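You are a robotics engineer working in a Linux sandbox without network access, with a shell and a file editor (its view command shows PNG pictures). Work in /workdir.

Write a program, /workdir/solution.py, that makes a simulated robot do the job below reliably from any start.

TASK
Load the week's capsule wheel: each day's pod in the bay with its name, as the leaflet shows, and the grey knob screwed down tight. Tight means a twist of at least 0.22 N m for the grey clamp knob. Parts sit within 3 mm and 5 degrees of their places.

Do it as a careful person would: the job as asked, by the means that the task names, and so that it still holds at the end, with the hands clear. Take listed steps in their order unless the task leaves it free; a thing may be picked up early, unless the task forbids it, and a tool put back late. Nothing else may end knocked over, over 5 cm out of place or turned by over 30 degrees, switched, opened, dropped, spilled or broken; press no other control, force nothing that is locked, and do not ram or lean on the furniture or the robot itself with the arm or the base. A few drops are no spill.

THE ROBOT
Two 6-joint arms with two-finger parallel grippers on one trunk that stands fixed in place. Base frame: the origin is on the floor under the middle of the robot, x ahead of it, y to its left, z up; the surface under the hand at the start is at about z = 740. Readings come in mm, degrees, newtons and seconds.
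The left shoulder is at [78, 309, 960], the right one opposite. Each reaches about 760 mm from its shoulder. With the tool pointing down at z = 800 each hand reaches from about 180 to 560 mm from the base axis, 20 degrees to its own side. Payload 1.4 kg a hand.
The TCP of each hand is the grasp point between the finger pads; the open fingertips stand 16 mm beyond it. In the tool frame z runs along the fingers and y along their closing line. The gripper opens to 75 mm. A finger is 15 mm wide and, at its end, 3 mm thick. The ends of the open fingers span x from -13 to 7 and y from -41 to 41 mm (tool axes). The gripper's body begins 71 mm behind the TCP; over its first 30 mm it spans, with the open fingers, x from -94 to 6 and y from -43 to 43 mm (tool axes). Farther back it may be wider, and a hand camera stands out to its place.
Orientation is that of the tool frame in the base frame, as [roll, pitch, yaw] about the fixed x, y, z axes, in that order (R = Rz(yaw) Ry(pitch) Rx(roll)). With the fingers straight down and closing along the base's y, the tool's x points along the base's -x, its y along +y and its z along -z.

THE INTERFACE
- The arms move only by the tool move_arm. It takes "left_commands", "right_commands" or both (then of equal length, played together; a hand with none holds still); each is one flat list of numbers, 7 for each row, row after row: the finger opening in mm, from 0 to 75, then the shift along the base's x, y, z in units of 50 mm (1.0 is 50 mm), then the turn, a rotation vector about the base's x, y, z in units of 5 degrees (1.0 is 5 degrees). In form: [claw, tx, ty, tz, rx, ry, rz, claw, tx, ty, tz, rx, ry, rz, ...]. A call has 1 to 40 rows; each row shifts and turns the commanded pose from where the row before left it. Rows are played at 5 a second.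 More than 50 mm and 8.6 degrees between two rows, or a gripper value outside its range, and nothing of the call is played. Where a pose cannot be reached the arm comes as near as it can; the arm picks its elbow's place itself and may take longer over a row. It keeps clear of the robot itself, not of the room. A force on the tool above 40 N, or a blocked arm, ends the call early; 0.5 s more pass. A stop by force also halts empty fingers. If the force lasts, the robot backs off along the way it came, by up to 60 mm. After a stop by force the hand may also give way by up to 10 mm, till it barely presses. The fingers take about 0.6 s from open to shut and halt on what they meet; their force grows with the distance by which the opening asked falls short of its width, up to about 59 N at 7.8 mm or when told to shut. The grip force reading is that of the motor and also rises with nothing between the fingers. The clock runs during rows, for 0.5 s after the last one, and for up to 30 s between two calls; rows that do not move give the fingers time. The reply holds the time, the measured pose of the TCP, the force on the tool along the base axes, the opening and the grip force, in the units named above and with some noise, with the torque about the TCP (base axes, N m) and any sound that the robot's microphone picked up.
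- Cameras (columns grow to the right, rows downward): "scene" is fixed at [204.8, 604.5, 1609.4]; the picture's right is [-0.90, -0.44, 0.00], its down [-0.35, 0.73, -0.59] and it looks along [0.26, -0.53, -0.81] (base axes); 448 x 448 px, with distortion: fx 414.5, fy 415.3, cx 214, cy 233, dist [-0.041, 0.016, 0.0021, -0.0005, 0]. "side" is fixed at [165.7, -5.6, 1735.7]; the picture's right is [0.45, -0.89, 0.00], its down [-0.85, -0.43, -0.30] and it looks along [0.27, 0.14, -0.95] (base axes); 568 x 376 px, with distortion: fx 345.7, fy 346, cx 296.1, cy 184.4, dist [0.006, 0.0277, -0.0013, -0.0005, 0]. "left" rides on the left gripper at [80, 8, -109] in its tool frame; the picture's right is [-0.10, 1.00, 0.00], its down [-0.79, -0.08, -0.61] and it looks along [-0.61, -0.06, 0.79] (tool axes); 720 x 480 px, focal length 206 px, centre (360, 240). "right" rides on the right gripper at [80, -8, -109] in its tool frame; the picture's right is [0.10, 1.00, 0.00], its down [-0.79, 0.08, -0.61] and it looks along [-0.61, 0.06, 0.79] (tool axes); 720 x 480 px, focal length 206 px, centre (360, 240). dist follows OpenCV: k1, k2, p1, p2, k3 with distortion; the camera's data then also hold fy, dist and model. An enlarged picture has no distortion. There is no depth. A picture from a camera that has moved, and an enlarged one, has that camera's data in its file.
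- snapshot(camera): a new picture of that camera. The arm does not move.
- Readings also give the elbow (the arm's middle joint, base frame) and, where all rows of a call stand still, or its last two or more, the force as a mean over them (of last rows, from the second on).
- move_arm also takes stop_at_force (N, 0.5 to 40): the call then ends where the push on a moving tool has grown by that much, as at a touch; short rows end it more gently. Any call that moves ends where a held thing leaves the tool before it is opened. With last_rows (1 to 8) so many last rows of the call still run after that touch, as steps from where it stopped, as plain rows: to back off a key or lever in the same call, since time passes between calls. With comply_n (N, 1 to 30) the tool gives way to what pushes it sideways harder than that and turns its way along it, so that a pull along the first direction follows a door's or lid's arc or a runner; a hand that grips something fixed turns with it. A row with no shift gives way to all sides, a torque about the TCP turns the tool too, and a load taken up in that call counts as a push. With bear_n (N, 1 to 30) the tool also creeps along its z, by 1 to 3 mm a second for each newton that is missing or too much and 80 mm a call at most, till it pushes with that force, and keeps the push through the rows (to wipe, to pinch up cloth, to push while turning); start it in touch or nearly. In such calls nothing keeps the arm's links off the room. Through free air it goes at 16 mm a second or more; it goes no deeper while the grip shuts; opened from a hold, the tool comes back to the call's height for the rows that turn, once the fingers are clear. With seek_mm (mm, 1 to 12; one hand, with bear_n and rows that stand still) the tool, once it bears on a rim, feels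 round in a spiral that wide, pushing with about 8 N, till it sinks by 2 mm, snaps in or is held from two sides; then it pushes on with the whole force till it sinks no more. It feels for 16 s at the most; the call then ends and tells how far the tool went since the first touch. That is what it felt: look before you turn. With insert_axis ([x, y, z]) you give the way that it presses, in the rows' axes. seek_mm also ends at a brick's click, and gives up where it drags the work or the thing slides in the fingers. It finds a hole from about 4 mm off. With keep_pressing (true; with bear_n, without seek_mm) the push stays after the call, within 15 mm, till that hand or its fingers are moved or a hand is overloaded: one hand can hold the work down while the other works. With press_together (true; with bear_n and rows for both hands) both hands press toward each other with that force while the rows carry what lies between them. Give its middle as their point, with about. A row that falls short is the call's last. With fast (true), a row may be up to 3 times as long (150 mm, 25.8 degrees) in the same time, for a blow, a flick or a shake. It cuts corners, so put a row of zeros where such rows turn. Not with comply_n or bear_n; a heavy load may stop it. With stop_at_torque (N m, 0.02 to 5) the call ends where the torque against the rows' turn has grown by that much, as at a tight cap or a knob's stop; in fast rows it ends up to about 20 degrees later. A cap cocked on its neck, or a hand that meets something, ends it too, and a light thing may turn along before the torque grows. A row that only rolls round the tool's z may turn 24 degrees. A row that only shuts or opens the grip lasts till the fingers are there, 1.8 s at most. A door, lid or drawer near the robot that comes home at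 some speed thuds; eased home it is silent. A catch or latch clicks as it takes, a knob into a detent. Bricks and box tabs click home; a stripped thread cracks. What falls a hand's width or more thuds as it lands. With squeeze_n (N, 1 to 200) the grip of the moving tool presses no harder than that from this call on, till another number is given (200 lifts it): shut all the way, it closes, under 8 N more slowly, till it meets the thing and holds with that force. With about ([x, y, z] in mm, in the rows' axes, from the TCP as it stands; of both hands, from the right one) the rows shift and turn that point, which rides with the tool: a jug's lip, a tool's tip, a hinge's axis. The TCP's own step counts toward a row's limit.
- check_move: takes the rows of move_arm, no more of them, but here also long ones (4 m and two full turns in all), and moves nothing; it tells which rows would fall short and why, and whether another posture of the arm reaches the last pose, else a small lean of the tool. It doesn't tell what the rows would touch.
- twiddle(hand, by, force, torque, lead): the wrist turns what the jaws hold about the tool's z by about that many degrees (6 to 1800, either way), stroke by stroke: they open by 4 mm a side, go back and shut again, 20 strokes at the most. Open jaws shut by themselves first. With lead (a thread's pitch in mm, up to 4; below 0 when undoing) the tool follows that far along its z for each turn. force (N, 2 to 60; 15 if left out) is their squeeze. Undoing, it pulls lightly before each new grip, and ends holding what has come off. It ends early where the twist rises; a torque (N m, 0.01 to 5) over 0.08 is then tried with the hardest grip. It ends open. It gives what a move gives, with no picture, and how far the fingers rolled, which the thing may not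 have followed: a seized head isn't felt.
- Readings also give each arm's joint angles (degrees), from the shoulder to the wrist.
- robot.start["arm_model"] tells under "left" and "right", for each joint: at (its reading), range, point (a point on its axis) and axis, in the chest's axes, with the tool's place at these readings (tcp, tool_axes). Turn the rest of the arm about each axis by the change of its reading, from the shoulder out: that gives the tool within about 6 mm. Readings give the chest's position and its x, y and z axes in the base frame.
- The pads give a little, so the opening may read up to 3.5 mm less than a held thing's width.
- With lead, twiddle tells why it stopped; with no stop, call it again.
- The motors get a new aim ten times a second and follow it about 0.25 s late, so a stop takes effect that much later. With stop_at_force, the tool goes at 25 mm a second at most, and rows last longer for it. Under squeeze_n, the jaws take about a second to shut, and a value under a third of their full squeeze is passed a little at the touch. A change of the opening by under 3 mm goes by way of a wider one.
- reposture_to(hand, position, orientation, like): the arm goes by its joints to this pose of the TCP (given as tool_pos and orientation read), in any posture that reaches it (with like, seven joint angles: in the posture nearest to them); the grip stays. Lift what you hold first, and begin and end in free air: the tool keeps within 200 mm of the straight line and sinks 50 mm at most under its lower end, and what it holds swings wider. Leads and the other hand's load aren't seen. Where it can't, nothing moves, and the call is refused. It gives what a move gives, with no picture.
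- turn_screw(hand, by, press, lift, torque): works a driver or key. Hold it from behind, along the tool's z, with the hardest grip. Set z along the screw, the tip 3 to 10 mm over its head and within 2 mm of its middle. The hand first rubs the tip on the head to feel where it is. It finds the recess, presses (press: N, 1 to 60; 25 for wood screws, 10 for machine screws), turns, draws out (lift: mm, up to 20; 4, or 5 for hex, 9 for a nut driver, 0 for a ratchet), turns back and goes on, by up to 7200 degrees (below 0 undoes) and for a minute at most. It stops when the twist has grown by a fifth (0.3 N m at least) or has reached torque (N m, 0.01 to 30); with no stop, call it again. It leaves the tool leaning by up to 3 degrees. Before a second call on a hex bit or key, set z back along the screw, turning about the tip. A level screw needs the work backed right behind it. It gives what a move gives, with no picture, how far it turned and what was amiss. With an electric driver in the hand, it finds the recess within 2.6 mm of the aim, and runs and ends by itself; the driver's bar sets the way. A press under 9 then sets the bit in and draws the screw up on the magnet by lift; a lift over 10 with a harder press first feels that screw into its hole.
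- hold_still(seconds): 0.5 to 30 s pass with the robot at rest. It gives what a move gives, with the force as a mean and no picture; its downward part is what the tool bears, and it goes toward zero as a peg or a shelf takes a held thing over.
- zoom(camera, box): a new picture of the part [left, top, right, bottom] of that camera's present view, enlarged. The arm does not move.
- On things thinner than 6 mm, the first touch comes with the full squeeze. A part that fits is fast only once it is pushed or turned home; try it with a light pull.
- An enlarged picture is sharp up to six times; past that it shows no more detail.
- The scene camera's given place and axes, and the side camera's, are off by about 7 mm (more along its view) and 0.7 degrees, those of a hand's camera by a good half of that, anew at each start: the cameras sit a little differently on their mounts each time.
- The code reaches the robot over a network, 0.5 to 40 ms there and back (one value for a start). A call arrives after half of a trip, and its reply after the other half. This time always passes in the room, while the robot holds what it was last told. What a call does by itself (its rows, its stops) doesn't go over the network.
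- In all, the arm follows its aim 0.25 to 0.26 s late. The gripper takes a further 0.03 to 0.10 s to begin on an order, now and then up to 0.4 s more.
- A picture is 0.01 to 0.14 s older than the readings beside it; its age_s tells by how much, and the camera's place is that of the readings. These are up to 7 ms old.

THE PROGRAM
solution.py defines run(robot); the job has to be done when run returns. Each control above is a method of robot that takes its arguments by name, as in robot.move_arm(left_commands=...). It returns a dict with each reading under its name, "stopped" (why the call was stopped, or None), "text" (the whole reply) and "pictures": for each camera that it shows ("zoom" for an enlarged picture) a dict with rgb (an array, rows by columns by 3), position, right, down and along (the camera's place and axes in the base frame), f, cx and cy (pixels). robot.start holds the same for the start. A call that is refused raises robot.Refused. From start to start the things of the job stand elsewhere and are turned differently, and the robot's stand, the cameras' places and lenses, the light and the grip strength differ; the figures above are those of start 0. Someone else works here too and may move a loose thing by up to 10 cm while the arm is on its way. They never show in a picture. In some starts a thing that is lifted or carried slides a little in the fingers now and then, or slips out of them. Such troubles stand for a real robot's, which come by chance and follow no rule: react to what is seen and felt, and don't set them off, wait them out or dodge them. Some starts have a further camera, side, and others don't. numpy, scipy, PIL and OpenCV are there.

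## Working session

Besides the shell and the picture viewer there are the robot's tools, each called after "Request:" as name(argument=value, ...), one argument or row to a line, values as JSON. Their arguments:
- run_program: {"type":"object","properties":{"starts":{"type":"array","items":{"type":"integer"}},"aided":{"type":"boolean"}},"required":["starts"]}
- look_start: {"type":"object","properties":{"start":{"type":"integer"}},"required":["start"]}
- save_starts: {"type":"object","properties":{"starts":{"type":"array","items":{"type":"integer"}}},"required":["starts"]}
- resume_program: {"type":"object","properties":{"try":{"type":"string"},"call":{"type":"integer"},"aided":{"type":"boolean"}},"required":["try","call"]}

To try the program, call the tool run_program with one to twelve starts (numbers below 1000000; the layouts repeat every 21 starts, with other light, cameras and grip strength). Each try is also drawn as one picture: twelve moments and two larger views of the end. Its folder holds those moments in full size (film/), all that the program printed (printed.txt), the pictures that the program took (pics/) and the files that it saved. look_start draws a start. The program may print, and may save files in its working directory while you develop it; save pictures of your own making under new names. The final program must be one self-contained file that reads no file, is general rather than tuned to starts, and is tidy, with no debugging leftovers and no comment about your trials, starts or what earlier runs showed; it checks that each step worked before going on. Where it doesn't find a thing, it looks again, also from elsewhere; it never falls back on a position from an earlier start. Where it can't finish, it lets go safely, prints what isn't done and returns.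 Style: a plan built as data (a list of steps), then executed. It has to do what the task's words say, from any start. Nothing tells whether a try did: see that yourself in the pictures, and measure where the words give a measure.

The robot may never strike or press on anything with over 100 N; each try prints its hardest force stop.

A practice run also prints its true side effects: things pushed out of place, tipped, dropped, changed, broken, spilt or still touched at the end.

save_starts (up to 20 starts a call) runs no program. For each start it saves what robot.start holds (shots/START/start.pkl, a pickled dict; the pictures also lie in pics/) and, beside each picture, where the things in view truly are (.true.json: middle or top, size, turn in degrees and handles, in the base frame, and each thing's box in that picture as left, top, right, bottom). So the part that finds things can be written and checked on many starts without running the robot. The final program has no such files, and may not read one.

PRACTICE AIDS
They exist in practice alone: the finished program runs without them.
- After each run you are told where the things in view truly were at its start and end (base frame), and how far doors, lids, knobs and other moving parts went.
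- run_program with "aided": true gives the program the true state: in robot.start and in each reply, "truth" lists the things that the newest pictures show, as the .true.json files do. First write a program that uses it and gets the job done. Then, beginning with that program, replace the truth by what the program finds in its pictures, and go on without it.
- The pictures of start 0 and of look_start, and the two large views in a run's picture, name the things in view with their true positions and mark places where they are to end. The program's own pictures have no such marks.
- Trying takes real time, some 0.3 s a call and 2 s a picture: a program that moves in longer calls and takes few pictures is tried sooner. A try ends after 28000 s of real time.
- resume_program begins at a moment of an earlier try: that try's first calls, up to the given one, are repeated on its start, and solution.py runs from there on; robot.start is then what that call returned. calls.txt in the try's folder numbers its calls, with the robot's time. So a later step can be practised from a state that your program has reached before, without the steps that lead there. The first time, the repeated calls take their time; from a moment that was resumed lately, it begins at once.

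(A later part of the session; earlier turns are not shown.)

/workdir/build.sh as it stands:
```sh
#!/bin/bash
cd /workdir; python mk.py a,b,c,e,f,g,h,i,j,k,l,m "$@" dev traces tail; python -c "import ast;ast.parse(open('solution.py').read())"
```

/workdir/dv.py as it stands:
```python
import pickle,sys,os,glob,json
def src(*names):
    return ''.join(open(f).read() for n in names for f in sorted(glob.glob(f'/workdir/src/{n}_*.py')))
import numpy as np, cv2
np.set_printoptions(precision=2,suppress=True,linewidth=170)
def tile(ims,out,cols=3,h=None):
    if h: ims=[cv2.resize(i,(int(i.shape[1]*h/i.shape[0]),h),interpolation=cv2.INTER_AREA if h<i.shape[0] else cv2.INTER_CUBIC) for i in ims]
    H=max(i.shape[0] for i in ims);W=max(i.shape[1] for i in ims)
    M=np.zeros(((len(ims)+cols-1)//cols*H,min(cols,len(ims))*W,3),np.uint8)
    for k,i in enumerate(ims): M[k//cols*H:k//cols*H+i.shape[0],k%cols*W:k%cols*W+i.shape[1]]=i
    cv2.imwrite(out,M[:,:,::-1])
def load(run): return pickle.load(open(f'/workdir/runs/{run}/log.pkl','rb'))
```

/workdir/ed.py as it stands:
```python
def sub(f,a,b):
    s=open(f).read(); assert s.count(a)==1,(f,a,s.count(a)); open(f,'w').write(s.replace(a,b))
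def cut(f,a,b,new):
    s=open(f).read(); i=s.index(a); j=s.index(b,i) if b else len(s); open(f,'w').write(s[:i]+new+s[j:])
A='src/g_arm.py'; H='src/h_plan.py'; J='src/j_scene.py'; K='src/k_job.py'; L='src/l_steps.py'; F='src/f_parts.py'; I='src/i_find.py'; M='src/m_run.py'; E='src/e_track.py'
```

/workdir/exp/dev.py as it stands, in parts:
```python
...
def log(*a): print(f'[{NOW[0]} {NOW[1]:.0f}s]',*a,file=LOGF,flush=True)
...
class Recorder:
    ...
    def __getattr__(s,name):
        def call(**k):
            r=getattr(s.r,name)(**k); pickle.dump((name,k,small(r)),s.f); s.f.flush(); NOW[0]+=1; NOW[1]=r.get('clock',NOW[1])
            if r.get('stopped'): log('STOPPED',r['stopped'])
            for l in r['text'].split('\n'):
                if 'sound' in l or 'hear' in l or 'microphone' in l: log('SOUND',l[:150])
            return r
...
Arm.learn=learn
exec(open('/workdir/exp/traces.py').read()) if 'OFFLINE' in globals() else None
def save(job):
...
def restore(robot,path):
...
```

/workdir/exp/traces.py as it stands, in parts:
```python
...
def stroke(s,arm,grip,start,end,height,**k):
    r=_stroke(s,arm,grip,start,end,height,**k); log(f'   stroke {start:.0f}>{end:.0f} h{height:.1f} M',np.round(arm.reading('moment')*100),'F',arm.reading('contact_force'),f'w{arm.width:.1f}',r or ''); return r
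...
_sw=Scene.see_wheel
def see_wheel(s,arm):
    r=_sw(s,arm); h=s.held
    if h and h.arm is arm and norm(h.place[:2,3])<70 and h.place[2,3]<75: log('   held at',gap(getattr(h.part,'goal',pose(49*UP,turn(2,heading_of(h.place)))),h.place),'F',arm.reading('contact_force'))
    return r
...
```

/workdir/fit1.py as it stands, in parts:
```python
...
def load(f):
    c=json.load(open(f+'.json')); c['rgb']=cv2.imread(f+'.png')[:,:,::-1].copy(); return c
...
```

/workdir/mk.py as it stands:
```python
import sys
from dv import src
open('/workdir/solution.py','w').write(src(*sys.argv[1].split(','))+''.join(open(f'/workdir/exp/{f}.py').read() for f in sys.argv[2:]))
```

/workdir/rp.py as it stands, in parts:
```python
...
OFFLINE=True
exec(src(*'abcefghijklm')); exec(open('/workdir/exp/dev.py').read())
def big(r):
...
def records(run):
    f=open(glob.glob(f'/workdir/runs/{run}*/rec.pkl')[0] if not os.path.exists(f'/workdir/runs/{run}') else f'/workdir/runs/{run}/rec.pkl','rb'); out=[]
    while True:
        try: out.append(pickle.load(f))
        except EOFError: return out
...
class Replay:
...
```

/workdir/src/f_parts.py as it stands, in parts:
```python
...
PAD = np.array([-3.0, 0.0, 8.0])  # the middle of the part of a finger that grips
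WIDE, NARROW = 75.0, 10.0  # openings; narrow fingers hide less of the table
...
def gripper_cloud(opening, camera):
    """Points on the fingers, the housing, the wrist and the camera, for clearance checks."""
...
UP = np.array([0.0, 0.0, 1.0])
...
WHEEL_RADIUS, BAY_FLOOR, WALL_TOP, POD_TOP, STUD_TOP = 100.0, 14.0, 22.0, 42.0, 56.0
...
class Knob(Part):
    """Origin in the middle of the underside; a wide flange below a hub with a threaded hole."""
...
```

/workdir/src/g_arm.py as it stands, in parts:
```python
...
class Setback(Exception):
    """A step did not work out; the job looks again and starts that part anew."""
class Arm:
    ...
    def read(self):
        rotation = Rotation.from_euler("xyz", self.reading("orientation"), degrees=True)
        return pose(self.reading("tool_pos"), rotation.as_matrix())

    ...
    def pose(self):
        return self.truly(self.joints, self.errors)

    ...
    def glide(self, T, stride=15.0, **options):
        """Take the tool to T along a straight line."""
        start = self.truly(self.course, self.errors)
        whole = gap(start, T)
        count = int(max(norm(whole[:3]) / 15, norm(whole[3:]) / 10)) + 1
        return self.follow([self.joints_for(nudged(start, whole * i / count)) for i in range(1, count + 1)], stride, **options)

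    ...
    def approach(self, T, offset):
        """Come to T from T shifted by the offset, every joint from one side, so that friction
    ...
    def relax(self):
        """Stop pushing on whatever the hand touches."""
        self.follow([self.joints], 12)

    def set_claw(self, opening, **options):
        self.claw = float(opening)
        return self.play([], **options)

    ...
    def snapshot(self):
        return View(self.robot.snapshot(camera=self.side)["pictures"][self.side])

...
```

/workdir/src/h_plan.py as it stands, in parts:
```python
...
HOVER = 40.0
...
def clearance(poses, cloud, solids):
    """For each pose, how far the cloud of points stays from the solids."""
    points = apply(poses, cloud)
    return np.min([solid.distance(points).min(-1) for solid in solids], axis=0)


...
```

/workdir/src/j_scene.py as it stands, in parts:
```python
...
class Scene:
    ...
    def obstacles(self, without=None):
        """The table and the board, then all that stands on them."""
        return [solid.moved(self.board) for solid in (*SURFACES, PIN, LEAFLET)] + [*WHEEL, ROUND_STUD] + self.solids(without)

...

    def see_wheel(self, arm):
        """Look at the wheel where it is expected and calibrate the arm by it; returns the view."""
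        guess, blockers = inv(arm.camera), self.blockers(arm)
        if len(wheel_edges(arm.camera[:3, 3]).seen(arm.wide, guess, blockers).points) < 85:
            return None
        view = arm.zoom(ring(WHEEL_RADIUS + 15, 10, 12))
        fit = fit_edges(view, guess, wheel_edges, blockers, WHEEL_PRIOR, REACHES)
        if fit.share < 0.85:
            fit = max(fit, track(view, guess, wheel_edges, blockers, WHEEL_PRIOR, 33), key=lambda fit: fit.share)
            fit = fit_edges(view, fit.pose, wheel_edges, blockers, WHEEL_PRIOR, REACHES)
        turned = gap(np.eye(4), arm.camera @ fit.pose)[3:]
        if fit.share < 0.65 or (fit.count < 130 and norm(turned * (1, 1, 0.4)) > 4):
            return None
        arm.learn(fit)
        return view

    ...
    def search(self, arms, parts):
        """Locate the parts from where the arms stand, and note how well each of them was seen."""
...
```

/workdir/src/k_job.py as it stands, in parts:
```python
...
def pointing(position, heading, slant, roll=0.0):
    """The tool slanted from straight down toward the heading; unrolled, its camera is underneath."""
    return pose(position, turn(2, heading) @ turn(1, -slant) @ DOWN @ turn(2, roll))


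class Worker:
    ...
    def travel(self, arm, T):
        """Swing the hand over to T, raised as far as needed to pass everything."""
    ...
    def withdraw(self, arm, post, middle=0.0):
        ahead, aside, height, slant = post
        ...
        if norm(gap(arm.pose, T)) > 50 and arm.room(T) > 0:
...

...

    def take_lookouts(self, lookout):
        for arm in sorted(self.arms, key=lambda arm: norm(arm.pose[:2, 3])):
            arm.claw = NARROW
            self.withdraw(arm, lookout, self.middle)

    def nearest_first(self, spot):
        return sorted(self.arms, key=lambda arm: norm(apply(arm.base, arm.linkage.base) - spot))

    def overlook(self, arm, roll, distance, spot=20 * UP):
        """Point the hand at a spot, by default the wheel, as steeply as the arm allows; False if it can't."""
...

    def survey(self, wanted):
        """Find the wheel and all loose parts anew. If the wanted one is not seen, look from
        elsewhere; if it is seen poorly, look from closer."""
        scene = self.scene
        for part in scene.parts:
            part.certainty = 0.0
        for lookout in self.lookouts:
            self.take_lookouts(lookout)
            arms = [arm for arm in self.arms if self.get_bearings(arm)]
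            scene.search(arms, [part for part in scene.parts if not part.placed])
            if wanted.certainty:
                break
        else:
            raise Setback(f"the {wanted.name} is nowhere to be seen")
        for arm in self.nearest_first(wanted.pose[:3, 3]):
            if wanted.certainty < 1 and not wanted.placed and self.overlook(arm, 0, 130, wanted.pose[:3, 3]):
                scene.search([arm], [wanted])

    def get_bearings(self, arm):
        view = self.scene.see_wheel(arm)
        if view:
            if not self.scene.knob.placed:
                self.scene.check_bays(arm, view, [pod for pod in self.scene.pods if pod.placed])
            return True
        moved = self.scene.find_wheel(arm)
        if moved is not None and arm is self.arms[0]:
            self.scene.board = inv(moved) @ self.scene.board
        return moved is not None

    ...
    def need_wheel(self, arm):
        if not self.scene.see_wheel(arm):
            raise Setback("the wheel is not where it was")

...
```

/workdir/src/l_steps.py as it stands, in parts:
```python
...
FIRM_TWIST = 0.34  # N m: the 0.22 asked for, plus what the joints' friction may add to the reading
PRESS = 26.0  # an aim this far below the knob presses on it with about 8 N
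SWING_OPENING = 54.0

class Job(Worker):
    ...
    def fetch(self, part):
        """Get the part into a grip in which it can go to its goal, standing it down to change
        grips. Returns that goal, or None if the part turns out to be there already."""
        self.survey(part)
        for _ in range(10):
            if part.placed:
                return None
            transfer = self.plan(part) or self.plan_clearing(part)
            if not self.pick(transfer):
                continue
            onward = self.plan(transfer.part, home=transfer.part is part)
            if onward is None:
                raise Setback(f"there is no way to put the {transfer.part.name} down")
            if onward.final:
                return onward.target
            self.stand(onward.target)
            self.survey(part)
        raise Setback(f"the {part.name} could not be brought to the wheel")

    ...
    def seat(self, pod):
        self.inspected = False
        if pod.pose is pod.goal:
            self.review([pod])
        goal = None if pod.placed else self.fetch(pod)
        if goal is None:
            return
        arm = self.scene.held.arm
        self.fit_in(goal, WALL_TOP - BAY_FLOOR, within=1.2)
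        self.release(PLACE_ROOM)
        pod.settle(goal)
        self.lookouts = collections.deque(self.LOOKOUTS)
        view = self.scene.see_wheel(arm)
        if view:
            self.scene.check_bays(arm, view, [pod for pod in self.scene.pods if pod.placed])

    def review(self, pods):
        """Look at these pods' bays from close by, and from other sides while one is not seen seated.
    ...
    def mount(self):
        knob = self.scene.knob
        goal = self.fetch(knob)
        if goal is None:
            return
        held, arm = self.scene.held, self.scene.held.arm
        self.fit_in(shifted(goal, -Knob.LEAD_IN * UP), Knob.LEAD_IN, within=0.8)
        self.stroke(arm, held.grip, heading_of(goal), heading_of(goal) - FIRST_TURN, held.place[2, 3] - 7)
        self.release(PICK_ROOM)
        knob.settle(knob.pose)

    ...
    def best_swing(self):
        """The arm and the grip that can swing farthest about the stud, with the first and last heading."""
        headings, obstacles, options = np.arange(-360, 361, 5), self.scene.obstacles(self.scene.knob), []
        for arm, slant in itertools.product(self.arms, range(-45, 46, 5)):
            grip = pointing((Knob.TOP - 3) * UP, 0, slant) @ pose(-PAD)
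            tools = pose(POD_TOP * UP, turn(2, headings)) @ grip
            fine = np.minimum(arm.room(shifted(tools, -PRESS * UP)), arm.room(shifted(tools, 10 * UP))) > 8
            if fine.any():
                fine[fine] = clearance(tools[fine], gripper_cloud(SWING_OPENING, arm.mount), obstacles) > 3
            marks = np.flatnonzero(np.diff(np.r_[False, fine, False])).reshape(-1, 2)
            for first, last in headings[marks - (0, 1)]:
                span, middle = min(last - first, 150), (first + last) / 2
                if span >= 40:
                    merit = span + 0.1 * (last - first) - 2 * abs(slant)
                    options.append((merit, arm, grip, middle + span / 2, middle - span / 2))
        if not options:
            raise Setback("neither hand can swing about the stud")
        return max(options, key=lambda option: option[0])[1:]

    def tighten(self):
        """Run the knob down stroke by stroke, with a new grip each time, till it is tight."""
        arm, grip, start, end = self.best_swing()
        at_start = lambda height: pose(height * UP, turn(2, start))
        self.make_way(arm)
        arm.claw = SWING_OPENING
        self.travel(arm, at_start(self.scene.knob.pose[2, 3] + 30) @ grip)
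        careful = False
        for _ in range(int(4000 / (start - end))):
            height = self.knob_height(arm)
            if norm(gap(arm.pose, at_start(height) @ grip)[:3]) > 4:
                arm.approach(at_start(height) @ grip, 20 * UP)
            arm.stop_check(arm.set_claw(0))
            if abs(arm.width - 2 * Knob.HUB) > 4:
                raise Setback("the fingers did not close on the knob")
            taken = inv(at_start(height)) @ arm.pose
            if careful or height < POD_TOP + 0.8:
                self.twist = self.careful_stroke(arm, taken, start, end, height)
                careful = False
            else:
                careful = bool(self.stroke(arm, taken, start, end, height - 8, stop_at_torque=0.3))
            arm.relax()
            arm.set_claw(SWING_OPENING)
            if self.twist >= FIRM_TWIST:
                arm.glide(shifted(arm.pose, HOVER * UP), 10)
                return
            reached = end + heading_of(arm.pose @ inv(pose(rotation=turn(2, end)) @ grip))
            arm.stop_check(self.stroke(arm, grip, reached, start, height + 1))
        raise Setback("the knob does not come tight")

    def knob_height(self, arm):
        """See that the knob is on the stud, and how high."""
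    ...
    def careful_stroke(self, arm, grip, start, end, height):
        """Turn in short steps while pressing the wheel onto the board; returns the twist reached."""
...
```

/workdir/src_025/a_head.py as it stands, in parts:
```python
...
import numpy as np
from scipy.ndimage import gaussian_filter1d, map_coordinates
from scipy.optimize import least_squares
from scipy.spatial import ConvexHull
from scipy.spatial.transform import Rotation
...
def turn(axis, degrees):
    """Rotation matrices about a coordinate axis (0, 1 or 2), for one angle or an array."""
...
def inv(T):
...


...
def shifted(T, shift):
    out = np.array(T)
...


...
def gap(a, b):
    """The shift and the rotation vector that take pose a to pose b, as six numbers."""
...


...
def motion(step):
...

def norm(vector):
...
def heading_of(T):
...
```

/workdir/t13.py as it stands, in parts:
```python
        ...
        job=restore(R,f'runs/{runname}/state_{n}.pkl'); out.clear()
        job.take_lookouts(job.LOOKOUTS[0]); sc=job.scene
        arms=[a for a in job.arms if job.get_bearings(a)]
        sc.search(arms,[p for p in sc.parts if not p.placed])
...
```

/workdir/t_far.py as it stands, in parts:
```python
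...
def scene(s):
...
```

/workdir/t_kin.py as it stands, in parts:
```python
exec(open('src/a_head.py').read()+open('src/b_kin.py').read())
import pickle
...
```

View /workdir/v/a.png

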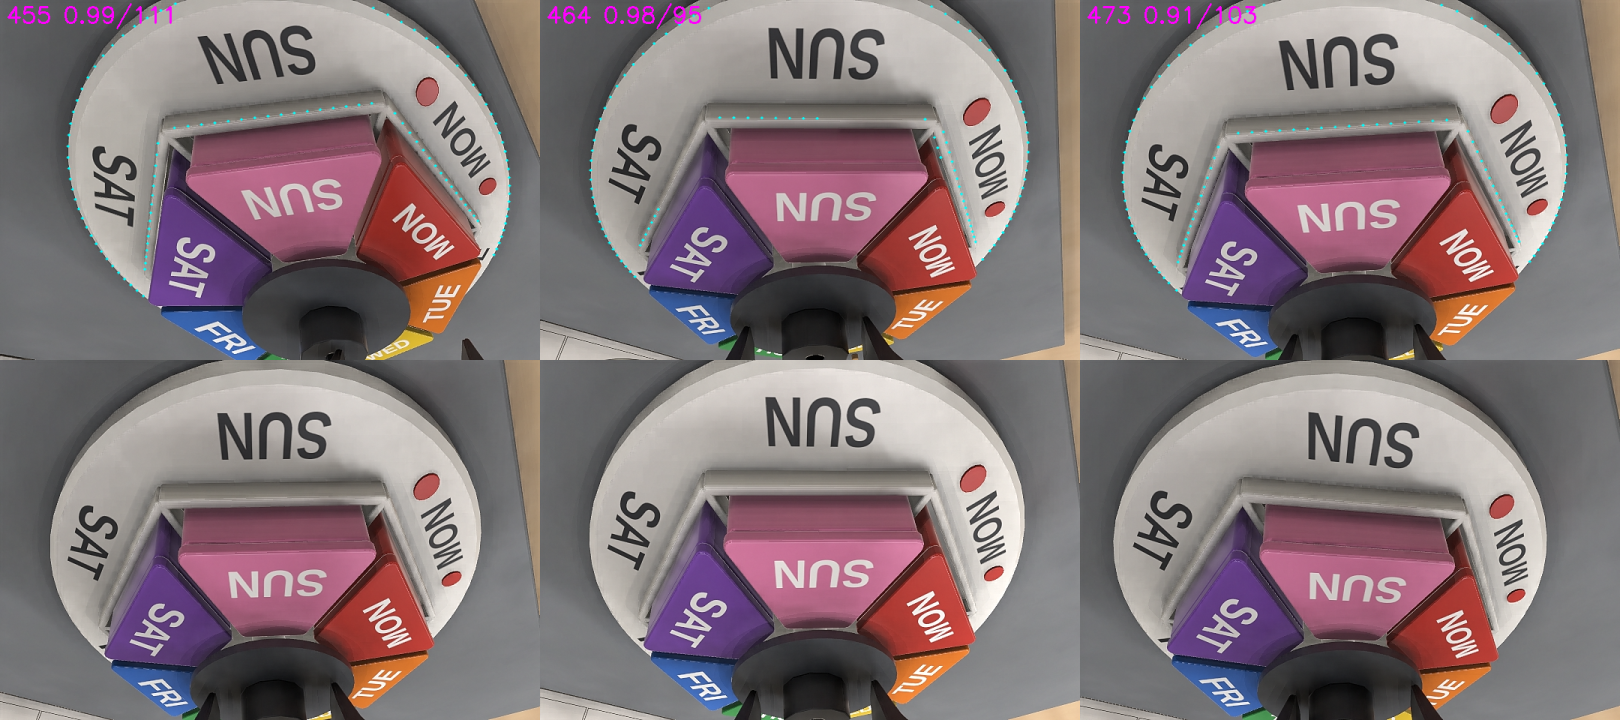

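```bash
cd /workdir; cat > t23.py <<'EOF'
from rp import *
import rp,re
rp.log=lambda *a:None
np.set_printoptions(precision=0)
for runname in ('025_start0','024_start3','024_start9','025_start12','025_start1'):
    n=int(re.search(r'\[(\d+) \d+s\] > tighten',open(f'runs/{runname}/log.txt').read())[1])
    rec=records(runname); R=Replay(rec)
    R.last=max(j for j in range(n+1) if rec[j][0] not in('zoom','snapshot')); R.i=n; R.hold_still=lambda seconds: rec[R.last][2]
    job=restore(R,f'runs/{runname}/state_{n}.pkl')
    headings=np.arange(-180,181,5); print(runname)
    for arm in job.arms:
      for slant in range(-10,50,5):
        grip = pointing((Knob.TOP - 3) * UP, 0, slant) @ pose(-PAD)
        tools = pose(POD_TOP * UP, turn(2, headings)) @ grip
        room=np.minimum(arm.room(shifted(tools, -PRESS * UP)), arm.room(shifted(tools, 10 * UP)))
        cl=clearance(tools, gripper_cloud(SWING_OPENING, arm.mount), job.scene.obstacles(job.scene.knob))
        if (room>8).any(): print(' ',arm.side,slant,[(t,int(((room>t)&(cl>3)).sum()*5-5)) for t in(8,12,16,20,25)],round(room.max()))
EOF
python t23.py; python - <<'EOF'
import json,glob
for f in glob.glob('/workdir/shots/1/pics/*scene*.true.json'):
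    for t in json.load(open(f))['things']: print({k:v for k,v in t.items() if k!='box'})
EOF
```

```text
025_start0
  left -10 [(8, 15), (12, 0), (16, -5), (20, -5), (25, -5)] 13
  left -5 [(8, 5), (12, -5), (16, -5), (20, -5), (25, -5)] 9
  left 15 [(8, 40), (12, -5), (16, -5), (20, -5), (25, -5)] 10
  left 20 [(8, 120), (12, 100), (16, 90), (20, 80), (25, 60)] 32
  left 25 [(8, 130), (12, 130), (16, 120), (20, 110), (25, 100)] 49
  left 30 [(8, 140), (12, 140), (16, 130), (20, 125), (25, 120)] 59
  left 35 [(8, 145), (12, 140), (16, 140), (20, 130), (25, 130)] 69
  left 40 [(8, 150), (12, 145), (16, 140), (20, 140), (25, 130)] 73
  left 45 [(8, 150), (12, 145), (16, 140), (20, 140), (25, 140)] 74
  right 40 [(8, 20), (12, -5), (16, -5), (20, -5), (25, -5)] 11
  right 45 [(8, 60), (12, 50), (16, 50), (20, 40), (25, 30)] 31
024_start3
  left 20 [(8, 60), (12, 40), (16, -5), (20, -5), (25, -5)] 15
  left 25 [(8, 100), (12, 95), (16, 85), (20, 75), (25, 65)] 37
  left 30 [(8, 120), (12, 115), (16, 110), (20, 100), (25, 95)] 56
  left 35 [(8, 130), (12, 125), (16, 120), (20, 115), (25, 110)] 67
  left 40 [(8, 135), (12, 130), (16, 130), (20, 125), (25, 120)] 70
  left 45 [(8, 140), (12, 135), (16, 130), (20, 130), (25, 125)] 72
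  right 35 [(8, 55), (12, 45), (16, 35), (20, 25), (25, -5)] 23
  right 40 [(8, 80), (12, 75), (16, 70), (20, 65), (25, 55)] 44
  right 45 [(8, 95), (12, 90), (16, 85), (20, 85), (25, 75)] 61
024_start9
  left -10 [(8, 65), (12, 45), (16, 30), (20, 10), (25, -5)] 22
  left -5 [(8, 70), (12, 55), (16, 25), (20, 0), (25, -5)] 21
  left 0 [(8, 80), (12, 60), (16, 25), (20, -5), (25, -5)] 19
  left 5 [(8, 125), (12, 90), (16, 20), (20, -5), (25, -5)] 17
  left 10 [(8, 215), (12, 210), (16, 170), (20, 125), (25, -5)] 22
  left 15 [(8, 210), (12, 190), (16, 170), (20, 150), (25, 120)] 37
  left 20 [(8, 190), (12, 180), (16, 170), (20, 160), (25, 140)] 47
  left 25 [(8, 190), (12, 180), (16, 170), (20, 160), (25, 150)] 57
  left 30 [(8, 180), (12, 170), (16, 170), (20, 160), (25, 150)] 66
  left 35 [(8, 180), (12, 170), (16, 165), (20, 160), (25, 150)] 75
  left 40 [(8, 170), (12, 170), (16, 160), (20, 160), (25, 150)] 72
  left 45 [(8, 170), (12, 165), (16, 160), (20, 160), (25, 150)] 67
025_start12
  left -10 [(8, 40), (12, 20), (16, 5), (20, -5), (25, -5)] 18
  left -5 [(8, 35), (12, 15), (16, -5), (20, -5), (25, -5)] 15
  left 0 [(8, 30), (12, -5), (16, -5), (20, -5), (25, -5)] 12
  left 15 [(8, 150), (12, 130), (16, 110), (20, 85), (25, 45)] 27
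  left 20 [(8, 160), (12, 150), (16, 140), (20, 130), (25, 115)] 41
  left 25 [(8, 165), (12, 155), (16, 145), (20, 135), (25, 125)] 51
  left 30 [(8, 165), (12, 155), (16, 155), (20, 145), (25, 135)] 61
  left 35 [(8, 165), (12, 155), (16, 155), (20, 145), (25, 135)] 71
  left 40 [(8, 165), (12, 155), (16, 155), (20, 145), (25, 145)] 75
  left 45 [(8, 155), (12, 155), (16, 155), (20, 145), (25, 145)] 70
  right 30 [(8, 75), (12, 65), (16, 55), (20, 45), (25, 25)] 28
  right 35 [(8, 95), (12, 90), (16, 85), (20, 75), (25, 75)] 50
  right 40 [(8, 105), (12, 105), (16, 100), (20, 95), (25, 90)] 64
  right 45 [(8, 115), (12, 115), (16, 110), (20, 105), (25, 105)] 67
025_start1
  left -10 [(8, 110), (12, 90), (16, 75), (20, 55), (25, 25)] 29
  left -5 [(8, 135), (12, 115), (16, 90), (20, 60), (25, 25)] 29
  left 0 [(8, 220), (12, 195), (16, 150), (20, 105), (25, 35)] 28
  left 5 [(8, 220), (12, 210), (16, 205), (20, 200), (25, 190)] 27
  left 10 [(8, 220), (12, 210), (16, 200), (20, 190), (25, 180)] 37
  left 15 [(8, 210), (12, 200), (16, 200), (20, 190), (25, 180)] 47
  left 20 [(8, 210), (12, 200), (16, 190), (20, 185), (25, 175)] 56
  left 25 [(8, 200), (12, 200), (16, 190), (20, 180), (25, 170)] 65
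  left 30 [(8, 200), (12, 190), (16, 180), (20, 180), (25, 170)] 72
  left 35 [(8, 190), (12, 190), (16, 180), (20, 170), (25, 160)] 69
  left 40 [(8, 190), (12, 180), (16, 170), (20, 170), (25, 160)] 65
  left 45 [(8, 180), (12, 175), (16, 170), (20, 160), (25, 160)] 61
  right 30 [(8, 45), (12, 35), (16, 15), (20, -5), (25, -5)] 17
  right 35 [(8, 80), (12, 75), (16, 70), (20, 60), (25, 50)] 39
  right 40 [(8, 95), (12, 95), (16, 90), (20, 85), (25, 80)] 59
  right 45 [(8, 105), (12, 105), (16, 100), (20, 95), (25, 95)] 65
{'name': 'red monday pod', 'centre': [365.0, -39.0, 759.0], 'size': [65.0, 40.0, 28.0], 'yaw': 128.0, 'tilt': 18, 'foot_top_z': [734.0, 785.0]}
{'name': 'orange tuesday pod', 'centre': [586.0, 315.0, 766.0], 'size': [65.0, 40.0, 28.0], 'yaw': 27.0, 'tilt': 0, 'foot_top_z': [752.0, 780.0]}
{'name': 'yellow wednesday pod', 'centre': [669.0, 34.0, 766.0], 'size': [65.0, 40.0, 28.0], 'yaw': 167.0, 'tilt': 0, 'foot_top_z': [752.0, 780.0]}
{'name': 'green thursday pod', 'centre': [492.0, 260.0, 766.0], 'size': [65.0, 40.0, 28.0], 'yaw': -18.0, 'tilt': 0, 'foot_top_z': [752.0, 780.0]}
{'name': 'blue friday pod', 'centre': [437.0, -171.0, 766.0], 'size': [65.0, 40.0, 28.0], 'yaw': 160.0, 'tilt': 0, 'foot_top_z': [752.0, 780.0]}
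{'name': 'purple saturday pod', 'centre': [364.0, 355.0, 754.0], 'size': [65.0, 40.0, 28.0], 'yaw': -98.0, 'tilt': 0, 'foot_top_z': [740.0, 768.0]}
{'name': 'pink sunday pod', 'centre': [643.0, -51.0, 766.0], 'size': [65.0, 40.0, 28.0], 'yaw': 166.0, 'tilt': 0, 'foot_top_z': [752.0, 780.0]}
{'name': 'grey clamp knob', 'centre': [664.0, 189.0, 763.0], 'size': [80.0, 80.0, 22.0], 'yaw': -167.0, 'tilt': 0, 'foot_top_z': [752.0, 774.0]}
{'name': 'pod wheel', 'centre': [500.0, 110.0, 780.0], 'size': [200.0, 200.0, 56.0], 'yaw': -90.0, 'tilt': 0, 'foot_top_z': [752.0, 808.0]}
{'name': 'dark work board', 'centre': [550.0, 110.0, 749.0], 'size': [630.0, 320.0, 18.0], 'yaw': -90.0, 'tilt': 0, 'foot_top_z': [740.0, 758.0]}
```

```bash
cd /workdir; cat > exp/e20.py <<'EOF'

def run(robot):
    job=restore(robot,'/workdir/runs/025_start0/state_453.pkl')
    arm=job.arms[0]
    def truth():
        r=robot.snapshot(camera='scene')
        t=r.get('truth') or []
        t=t.get('things',[]) if isinstance(t,dict) else t
        return [(x.get('centre'),x.get('yaw')) for x in t if 'wheel' in x.get('name','')]
    first=True
    for slant,span,press in ((30,140,24),(30,100,8),(22,95,24),(30,100,24)):
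        mid=-20+heading_of(motion(arm.errors[arm.BASE]))
        grip=pointing((Knob.TOP-3)*UP,0,slant)@pose(-PAD); start,end=mid+span/2,mid-span/2
        at_start=lambda height: pose(height*UP,turn(2,start))
        arm.claw=SWING_OPENING
        if not first: arm.glide(shifted(arm.pose,30*UP),10)
        first=False
        job.travel(arm,at_start(job.scene.knob.pose[2,3]+30)@grip)
        for i in range(4):
            height=job.knob_height(arm)
            log('>> ',slant,span,press,i,truth(),np.round(arm.errors[arm.BASE],1),round(height,1))
            if norm(gap(arm.pose,at_start(height)@grip)[:3])>4: arm.approach(at_start(height)@grip,20*UP)
            arm.set_claw(0)
            taken=inv(at_start(height))@arm.pose
            job.stroke(arm,taken,start,end,height-press,stop_at_torque=0.3)
            arm.relax(); arm.set_claw(SWING_OPENING)
            reached=end+heading_of(arm.pose@inv(pose(rotation=turn(2,end))@grip))
            job.stroke(arm,grip,reached,start,height+1)
        height=job.knob_height(arm)
        log('>> ',slant,span,press,'end',truth(),np.round(arm.errors[arm.BASE],1),round(height,1))
EOF
./build.sh e20
```

```text
(no output)
```

Request:
resume_program(
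  try="025_start0",
  call=453,
  aided=true,
)

```text
start 0: the program ran to its end; ended at 733 s after 156 calls; force stops 0; side effects: none; picture: runs/026_start0/film.png
truly, at the start (base frame, mm): red monday pod middle [415.0, -161.0, 754.0], turned -62.0 degrees; orange tuesday pod middle [590.0, 406.0, 766.0], turned 178.0 degrees; yellow wednesday pod middle [518.0, -131.0, 766.0], turned 98.0 degrees; green thursday pod middle [505.0, 464.0, 754.0], turned -176.0 degrees; blue friday pod middle [685.0, -127.0, 766.0], turned -76.0 degrees; purple saturday pod middle [409.0, 274.0, 754.0], turned -16.0 degrees; pink sunday pod middle [412.0, -30.0, 758.0], turned -3.0 degrees; grey clamp knob middle [583.0, 328.0, 763.0], turned 0.0 degrees; divider middle [565.0, -500.0, 774.0], turned 0.0 degrees; slotted block middle [565.0, -500.0, 750.0], turned 0.0 degrees
truly, at the end (base frame, mm): red monday pod middle [499.0, 112.0, 780.0], turned -91.0 degrees; orange tuesday pod middle [519.0, 152.0, 780.0], turned -142.0 degrees; yellow wednesday pod middle [563.0, 162.0, 780.0], turned 166.0 degrees; green thursday pod middle [597.0, 133.0, 780.0], turned 115.0 degrees; blue friday pod middle [597.0, 88.0, 780.0], turned 64.0 degrees; purple saturday pod middle [562.0, 61.0, 780.0], turned 12.0 degrees; pink sunday pod middle [518.0, 71.0, 780.0], turned -39.0 degrees; grey clamp knob middle [551.0, 111.0, 807.0], turned 51.0 degrees; pod wheel middle [551.0, 111.0, 780.0], turned -91.0 degrees; dark work board middle [600.0, 110.0, 749.0], turned -90.0 degrees; leaflet middle [872.0, 110.0, 873.0], turned -90.0 degrees; divider middle [565.0, -500.0, 774.0], turned 0.0 degrees; slotted block middle [565.0, -500.0, 750.0], turned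 0.0 degrees; cloth tray middle [325.0, -725.0, 762.0], turned -90.0 degrees
```

```bash
cd /workdir; grep -E ">> |SETB|STOP|learn|stroke" runs/026_start0/log.txt | cut -c1-170
```

```text
[456 512s]    learn left fit1.00/115 [ 0.6 -1.   0.5  0.2 -0.1 -0.2]
[458 512s] >>  30 140 24 0 [([550.0, 110.0, 780.0], -90.0)] [-27.   12.5   7.1   0.   -0.8  -0.9] 49.2
[462 521s] STOPPED stopped in row 16 (left hand): the torque grew by the amount asked; the commanded pose is now the measured one
[462 521s]    stroke 49>-91 h25.2 M [  6. -37. -11.] F [ 4.8 -3.3  1. ] w29.2 stopped in row 16 (left hand): the torque grew by the amount asked; the commanded pose is no
[465 526s]    stroke -35>49 h50.2 M [ 0.  1. -2.] F [-2.3  0.8  0.6] w54.5 
[466 526s]    learn left fit0.99/105 [-0.5 -0.4 -0.4  0.2 -0.   0. ]
[468 526s] >>  30 140 24 1 [([550.0, 110.0, 780.0], -90.0)] [-26.8  13.    7.    0.   -0.8  -0.9] 48.8
[470 534s]    stroke 49>-91 h24.8 M [ 0. -6. 12.] F [-5.5  1.6  7.5] w30.0 
[473 542s]    stroke -88>49 h49.8 M [-1. -2. -1.] F [-1.2  2.   0.2] w54.2 
[474 542s]    learn left fit1.00/105 [ 0.2 -0.3  0.3  0.2 -0.1 -0.1]
[476 542s] >>  30 140 24 2 [([550.0, 110.0, 780.0], -90.0)] [-27.1  13.2   7.    0.   -0.8  -0.9] 48.4
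[478 548s]    stroke 49>-91 h24.4 M [  9. -12.   2.] F [7.1 0.3 9. ] w29.1 
[481 556s]    stroke -88>49 h49.4 M [-3. -1. -3.] F [-4.3  3.4 -0.4] w54.7 
[482 556s]    learn left fit0.99/105 [ 0.1  0.6  0.3  0.1 -0.1 -0. ]
[484 556s] >>  30 140 24 3 [([550.0, 110.0, 780.0], -90.0)] [-27.   12.8   7.    0.   -0.8  -0.9] 47.9
[486 563s]    stroke 49>-91 h23.9 M [16. 33.  4.] F [-9.3  2.5  7.4] w28.9 
[489 570s]    stroke -88>49 h48.9 M [ 5. 17. -1.] F [ 9.8 -4.7  0.5] w54.4 
[490 570s]    learn left fit0.98/104 [ 0.8  0.1  0.7  0.1 -0.2 -0.5]
[492 570s] >>  30 140 24 end [([551.0, 110.0, 780.0], -91.0)] [-27.6  12.1   7.    0.   -0.8  -0.4] 47.5
[495 574s]    learn left fit1.00/75 [ 0.3  2.4 -0.5  0.   0.2  0.3]
[497 574s] >>  30 100 8 0 [([551.0, 110.0, 780.0], -91.0)] [-28.1  10.7   7.    0.   -0.8  -0.7] 47.3
[501 582s]    stroke 30>-70 h39.3 M [  6. -33.   3.] F [-1.5 -0.2  2.9] w30.9 
[504 589s]    stroke -69>30 h48.3 M [-6. -2. -2.] F [-4.1  1.  -0.5] w53.8 
[505 589s]    learn left fit0.99/114 [-0.5 -2.1 -0.1 -0.1  0.  -0.3]
[507 589s] >>  30 100 8 1 [([551.0, 110.0, 780.0], -91.0)] [-27.9  12.1   7.    0.   -0.8  -0.4] 47.0
[509 595s]    stroke 30>-70 h39.0 M [24. -1.  0.] F [-1.  -0.5  4.3] w30.6 
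[512 601s]    stroke -68>30 h48.0 M [-2. -2. -1.] F [-3.5  1.8 -0.5] w53.6 
[513 601s]    learn left fit1.00/96 [-0.4  0.4 -0.4 -0.   0.1  0.1]
[515 601s] >>  30 100 8 2 [([551.0, 111.0, 780.0], -91.0)] [-27.7  11.8   7.    0.   -0.8  -0.5] 46.7
[517 606s]    stroke 30>-70 h38.7 M [26. 19. 11.] F [ 8.2 -2.5  1.7] w30.2 
[520 613s]    stroke -69>30 h47.7 M [ 0.  0. -5.] F [-5.4  3.   0.6] w54.1 
[521 613s]    learn left fit1.00/95 [ 0.3 -0.2  0.1 -0.  -0.  -0.1]
[523 613s] >>  30 100 8 3 [([551.0, 110.0, 780.0], -91.0)] [-28.   11.8   7.    0.   -0.8  -0.4] 46.4
[525 619s]    stroke 30>-70 h38.4 M [-4.  1.  3.] F [ 4.4 -0.6  2.6] w29.2 
[528 624s]    stroke -69>30 h47.4 M [-5.  1. -2.] F [-4.5  2.9  0.1] w53.9 
[529 624s]    learn left fit1.00/96 [-0.1  0.   0.   0.  -0.   0. ]
[531 624s] >>  30 100 8 end [([551.0, 110.0, 780.0], -91.0)] [-27.9  11.8   7.    0.   -0.8  -0.4] 46.1
[534 628s]    learn left fit0.89/85 [ 0.8  2.1  0.2 -0.1  0.1  0.1]
[536 628s] >>  22 95 24 0 [([551.0, 110.0, 780.0], -91.0)] [-28.4  10.4   7.1   0.   -0.8  -0.5] 46.0
[540 637s]    stroke 27>-68 h22.0 M [ -6. -23.   2.] F [-3.8  0.3  8.4] w29.0 
[543 643s]    stroke -66>27 h47.0 M [-6. -3.  0.] F [-10.2   5.2  -0.7] w53.9 
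[544 643s]    learn left fit1.00/134 [-0.9 -1.9 -0.3  0.1 -0.  -0.3]
[546 643s] >>  22 95 24 1 [([551.0, 111.0, 780.0], -91.0)] [-27.8  11.9   7.1   0.   -0.8  -0.3] 45.7
[548 648s]    stroke 27>-68 h21.7 M [-9. -3.  1.] F [-4.4  1.8  7.2] w29.4 
[551 654s]    stroke -66>27 h46.7 M [-5.  2. -5.] F [-2.3  1.3  1.1] w54.1 
[552 654s]    learn left fit1.00/104 [ 0.   0.4 -0.  -0.1 -0.   0.1]
[554 654s] >>  22 95 24 2 [([551.0, 111.0, 780.0], -91.0)] [-27.7  11.6   7.1   0.   -0.8  -0.4] 45.5
[556 660s]    stroke 27>-68 h21.5 M [ 9. 18. -1.] F [ 3.4 -1.2  9.3] w29.5 
[559 666s]    stroke -66>27 h46.5 M [-4. -2. -5.] F [-3.4  1.7  0.2] w54.5 
[560 666s]    learn left fit1.00/107 [-0.1  0.   0.1 -0.  -0.  -0.1]
[562 666s] >>  22 95 24 3 [([551.0, 111.0, 780.0], -91.0)] [-27.6  11.5   7.1   0.   -0.8  -0.3] 45.1
[564 672s]    stroke 27>-68 h21.1 M [ -6. -14.   0.] F [-5.9  2.7  6.7] w29.9 
[567 678s]    stroke -66>27 h46.1 M [-6. -2. -4.] F [-2.4  1.8  1.3] w54.0 
[568 678s]    learn left fit1.00/105 [0.  0.3 0.1 0.  0.  0.1]
[570 678s] >>  22 95 24 end [([551.0, 111.0, 780.0], -91.0)] [-27.6  11.3   7.1   0.   -0.8  -0.4] 44.8
[573 681s]    learn left fit1.00/92 [ 0.1  0.2 -0.3  0.   0.1 -0. ]
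[575 681s] >>  30 100 24 0 [([551.0, 111.0, 780.0], -91.0)] [-27.9  11.2   7.    0.   -0.8  -0.3] 44.7
[579 691s] STOPPED stopped in row 18 (left hand): the torque grew by the amount asked; the commanded pose is now the measured one
[579 691s]    stroke 30>-70 h20.7 M [ 23. -27. -11.] F [ 6.5 -1.6  1. ] w30.1 stopped in row 18 (left hand): the torque grew by the amount asked; the commanded pose is no
[582 697s]    stroke -64>30 h45.7 M [ 5. -1.  2.] F [-1.1  0.1  0.5] w54.4 
[583 697s]    learn left fit1.00/97 [ 0.   0.7 -0.   0.1 -0.   0.2]
[585 697s] >>  30 100 24 1 [([551.0, 111.0, 780.0], -91.0)] [-27.9  10.7   7.    0.   -0.8  -0.5] 44.5
[587 703s]    stroke 30>-70 h20.5 M [ 12. -17.   5.] F [-4.7  1.   7.7] w30.9 
[590 709s]    stroke -68>30 h45.5 M [-1. -1. -4.] F [-3.2  2.8  0. ] w53.7 
[591 709s]    learn left fit0.99/95 [-0.2 -0.7 -0.1  0.   0.  -0.1]
[593 709s] >>  30 100 24 2 [([551.0, 111.0, 780.0], -91.0)] [-27.9  11.3   7.    0.   -0.8  -0.4] 44.1
[595 714s]    stroke 30>-70 h20.1 M [25. 14.  2.] F [-6.   0.9  7.7] w30.6 
[598 720s]    stroke -68>30 h45.1 M [ 1. -1. -4.] F [-3.   2.5 -0.3] w53.4 
[599 720s]    learn left fit1.00/97 [ 0.1  0.2  0.1 -0.  -0.  -0. ]
[601 720s] >>  30 100 24 3 [([551.0, 111.0, 780.0], -91.0)] [-27.8  11.1   7.    0.   -0.8  -0.4] 43.8
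[603 726s]    stroke 30>-70 h19.8 M [ -3. -41.   5.] F [-8.3  2.6  7. ] w29.6 
[606 732s]    stroke -69>30 h44.8 M [-4.  4. -3.] F [-2.5  2.   0.4] w53.6 
[607 732s]    learn left fit1.00/97 [ 0.2 -0.2  0.1  0.  -0.  -0.1]
[609 732s] >>  30 100 24 end [([551.0, 111.0, 780.0], -91.0)] [-28.   11.2   7.    0.   -0.8  -0.3] 43.4
```

```bash
cd /workdir; grep -c UNSEAT runs/025_*/log.txt | tr '\n' ' '; python - <<'EOF'
from ed import *
sub(L,'''PRESS = 26.0  # an aim this far below the knob presses on it with about 8 N
''','''PRESS = 26.0  # an aim this far below the knob presses on it with about 8 N, which keeps the wheel from turning along
''')
sub(L,"arm.room(shifted(tools, 10 * UP))) > 8","arm.room(shifted(tools, 10 * UP))) > 16")
sub(L,'''        arm, grip, start, end = self.best_swing()
        at_start''','''        self.look_from(self.lookouts[0])
        arm, grip, start, end = self.best_swing()
        at_start''')
sub(L,"start, end, height - 8, stop_at_torque=0.3))","start, end, height - 0.6 * PRESS, stop_at_torque=0.3))")
sub(L,'''            if careful or height < POD_TOP + 0.8:
                self.twist = self.careful_stroke(arm, taken, start, end, height)
                careful = False
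            else:
''','''            if careful or height < POD_TOP + 0.8:
                careful, twist = False, self.careful_stroke(arm, taken, start, end, height)
            else:
''')
sub(L,"        careful = False\n        for _ in","        careful, twist = False, 0.0\n        for _ in")
sub(L,'''            if self.twist >= FIRM_TWIST:
                arm.glide(shifted(arm.pose, HOVER * UP), 10)
                return
''','''            if twist >= FIRM_TWIST:
                if height > POD_TOP + 2:
                    raise Setback("the knob binds before it is down on the pods")
                self.twist = twist
                arm.glide(shifted(arm.pose, HOVER * UP), 10)
                return
''')
sub(L,'''        grips. Returns that goal, or None if the part turns out to be there already."""
        self.survey(part)
''','''        grips. Returns that goal, or None if the part turns out to be there already."""
''')
sub(L,'''        goal = None if pod.placed else self.fetch(pod)
        if goal is None:
''','''        if not pod.placed:
            self.survey(pod)
        goal = self.fetch(pod)
        if goal is None:
''')
sub(L,'''        knob = self.scene.knob
        goal = self.fetch(knob)
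''','''        knob, pods = self.scene.knob, self.scene.pods
        self.survey(knob)
        self.review([pod for pod in pods if not pod.placed])
        if not all(pod.placed for pod in pods):
            raise Setback("a pod has come out of its bay")
        goal = self.fetch(knob)
''')
cut(K,"    def take_lookouts","    def nearest_first",'''    def look_from(self, lookout):
        """Take both hands to a lookout; returns the arms that see the wheel from there."""
        for arm in sorted(self.arms, key=lambda arm: norm(arm.pose[:2, 3])):
            arm.claw = NARROW
            self.withdraw(arm, lookout, self.middle)
        return [arm for arm in self.arms if self.get_bearings(arm)]

''')
cut(K,"    def survey","    def get_bearings",'''    def survey(self, wanted):
        """Find the wheel and all loose parts anew. While the wanted one is seen poorly or not
        at all, look from closer and from elsewhere."""
        scene = self.scene
        for part in scene.parts:
            part.certainty = 0.0
        for lookout in self.lookouts:
            scene.search(self.look_from(lookout), [part for part in scene.parts if not part.placed])
            for arm in self.nearest_first(wanted.pose[:3, 3]) if wanted.certainty else ():
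                if wanted.certainty < 1 and not wanted.placed and self.overlook(arm, 0, 130, wanted.pose[:3, 3]):
                    scene.search([arm], [wanted])
            if wanted.certainty > 0.85 or wanted.placed:
                return
        if not wanted.certainty:
            raise Setback(f"the {wanted.name} is nowhere to be seen")

''')
sub(K,"        if not self.scene.see_wheel(arm):\n            raise","        if not self.scene.see_wheel(arm, least=55):\n            raise")
sub(J,'''    def see_wheel(self, arm):
        """Look at the wheel where it is expected and calibrate the arm by it; returns the view."""''','''    def see_wheel(self, arm, least=85):
        """Look at the wheel where it is expected, if so many of its edge points are in sight, and
        calibrate the arm by it; returns the view."""''')
sub(J,".points) < 85:",".points) < least:")
sub('src/a_head.py',"from scipy.ndimage import gaussian_filter1d, map_coordinates\nfrom scipy.optimize import least_squares\n","from scipy.ndimage import gaussian_filter1d\n")
sub('exp/traces.py',"def see_wheel(s,arm):\n    r=_sw(s,arm);","def see_wheel(s,arm,**k):\n    r=_sw(s,arm,**k);")
sub('exp/dev.py',"            if r.get('stopped'): log('STOPPED',r['stopped'])\n","            if r.get('stopped'): log('STOPPED',r['stopped'])\n            if 'out of reach' in r['text']: log('STOPPED SHORT (out of reach)')\n")
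sub('t13.py',"""job.take_lookouts(job.LOOKOUTS[0]); sc=job.scene
        arms=[a for a in job.arms if job.get_bearings(a)]""","arms=job.look_from(job.LOOKOUTS[0]); sc=job.scene")
EOF
grep -n "least_squares\|map_coordinates\|take_lookouts" src/*.py dv.py rp.py t13.py t22.py; (timeout 560 python t_plan.py 0 3 8 9 14 15 16 17 18 20 6 > /tmp/plan.txt 2>&1 &) ; timeout 560 python t13.py 025_start0 025_start10 025_start12 025_start6 2>&1 | grep -v "made-up\|old snap" | cut -c1-220; cat /tmp/plan.txt
```

```text
runs/025_start0/log.txt:0 runs/025_start1/log.txt:0 runs/025_start10/log.txt:2 runs/025_start11/log.txt:0 runs/025_start12/log.txt:0 runs/025_start13/log.txt:0 runs/025_start2/log.txt:0 runs/025_start4/log.txt:0 runs/025_start5/log.txt:0 runs/025_start6/log.txt:0 runs/025_start7/log.txt:0 runs/025_start8/log.txt:0 Traceback (most recent call last):
  File "/workdir/t13.py", line 12, in <module>
    sc.search(arms,[p for p in sc.parts if not p.placed])
    ~~~~~~~~~^^^^^^^^^^^^^^^^^^^^^^^^^^^^^^^^^^^^^^^^^^^^
  File "<string>", line 38, in g
  File "<string>", line 1288, in search
  File "<string>", line 42, in g
  File "<string>", line 56, in gap
TypeError: 'NoneType' object is not subscriptable
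```

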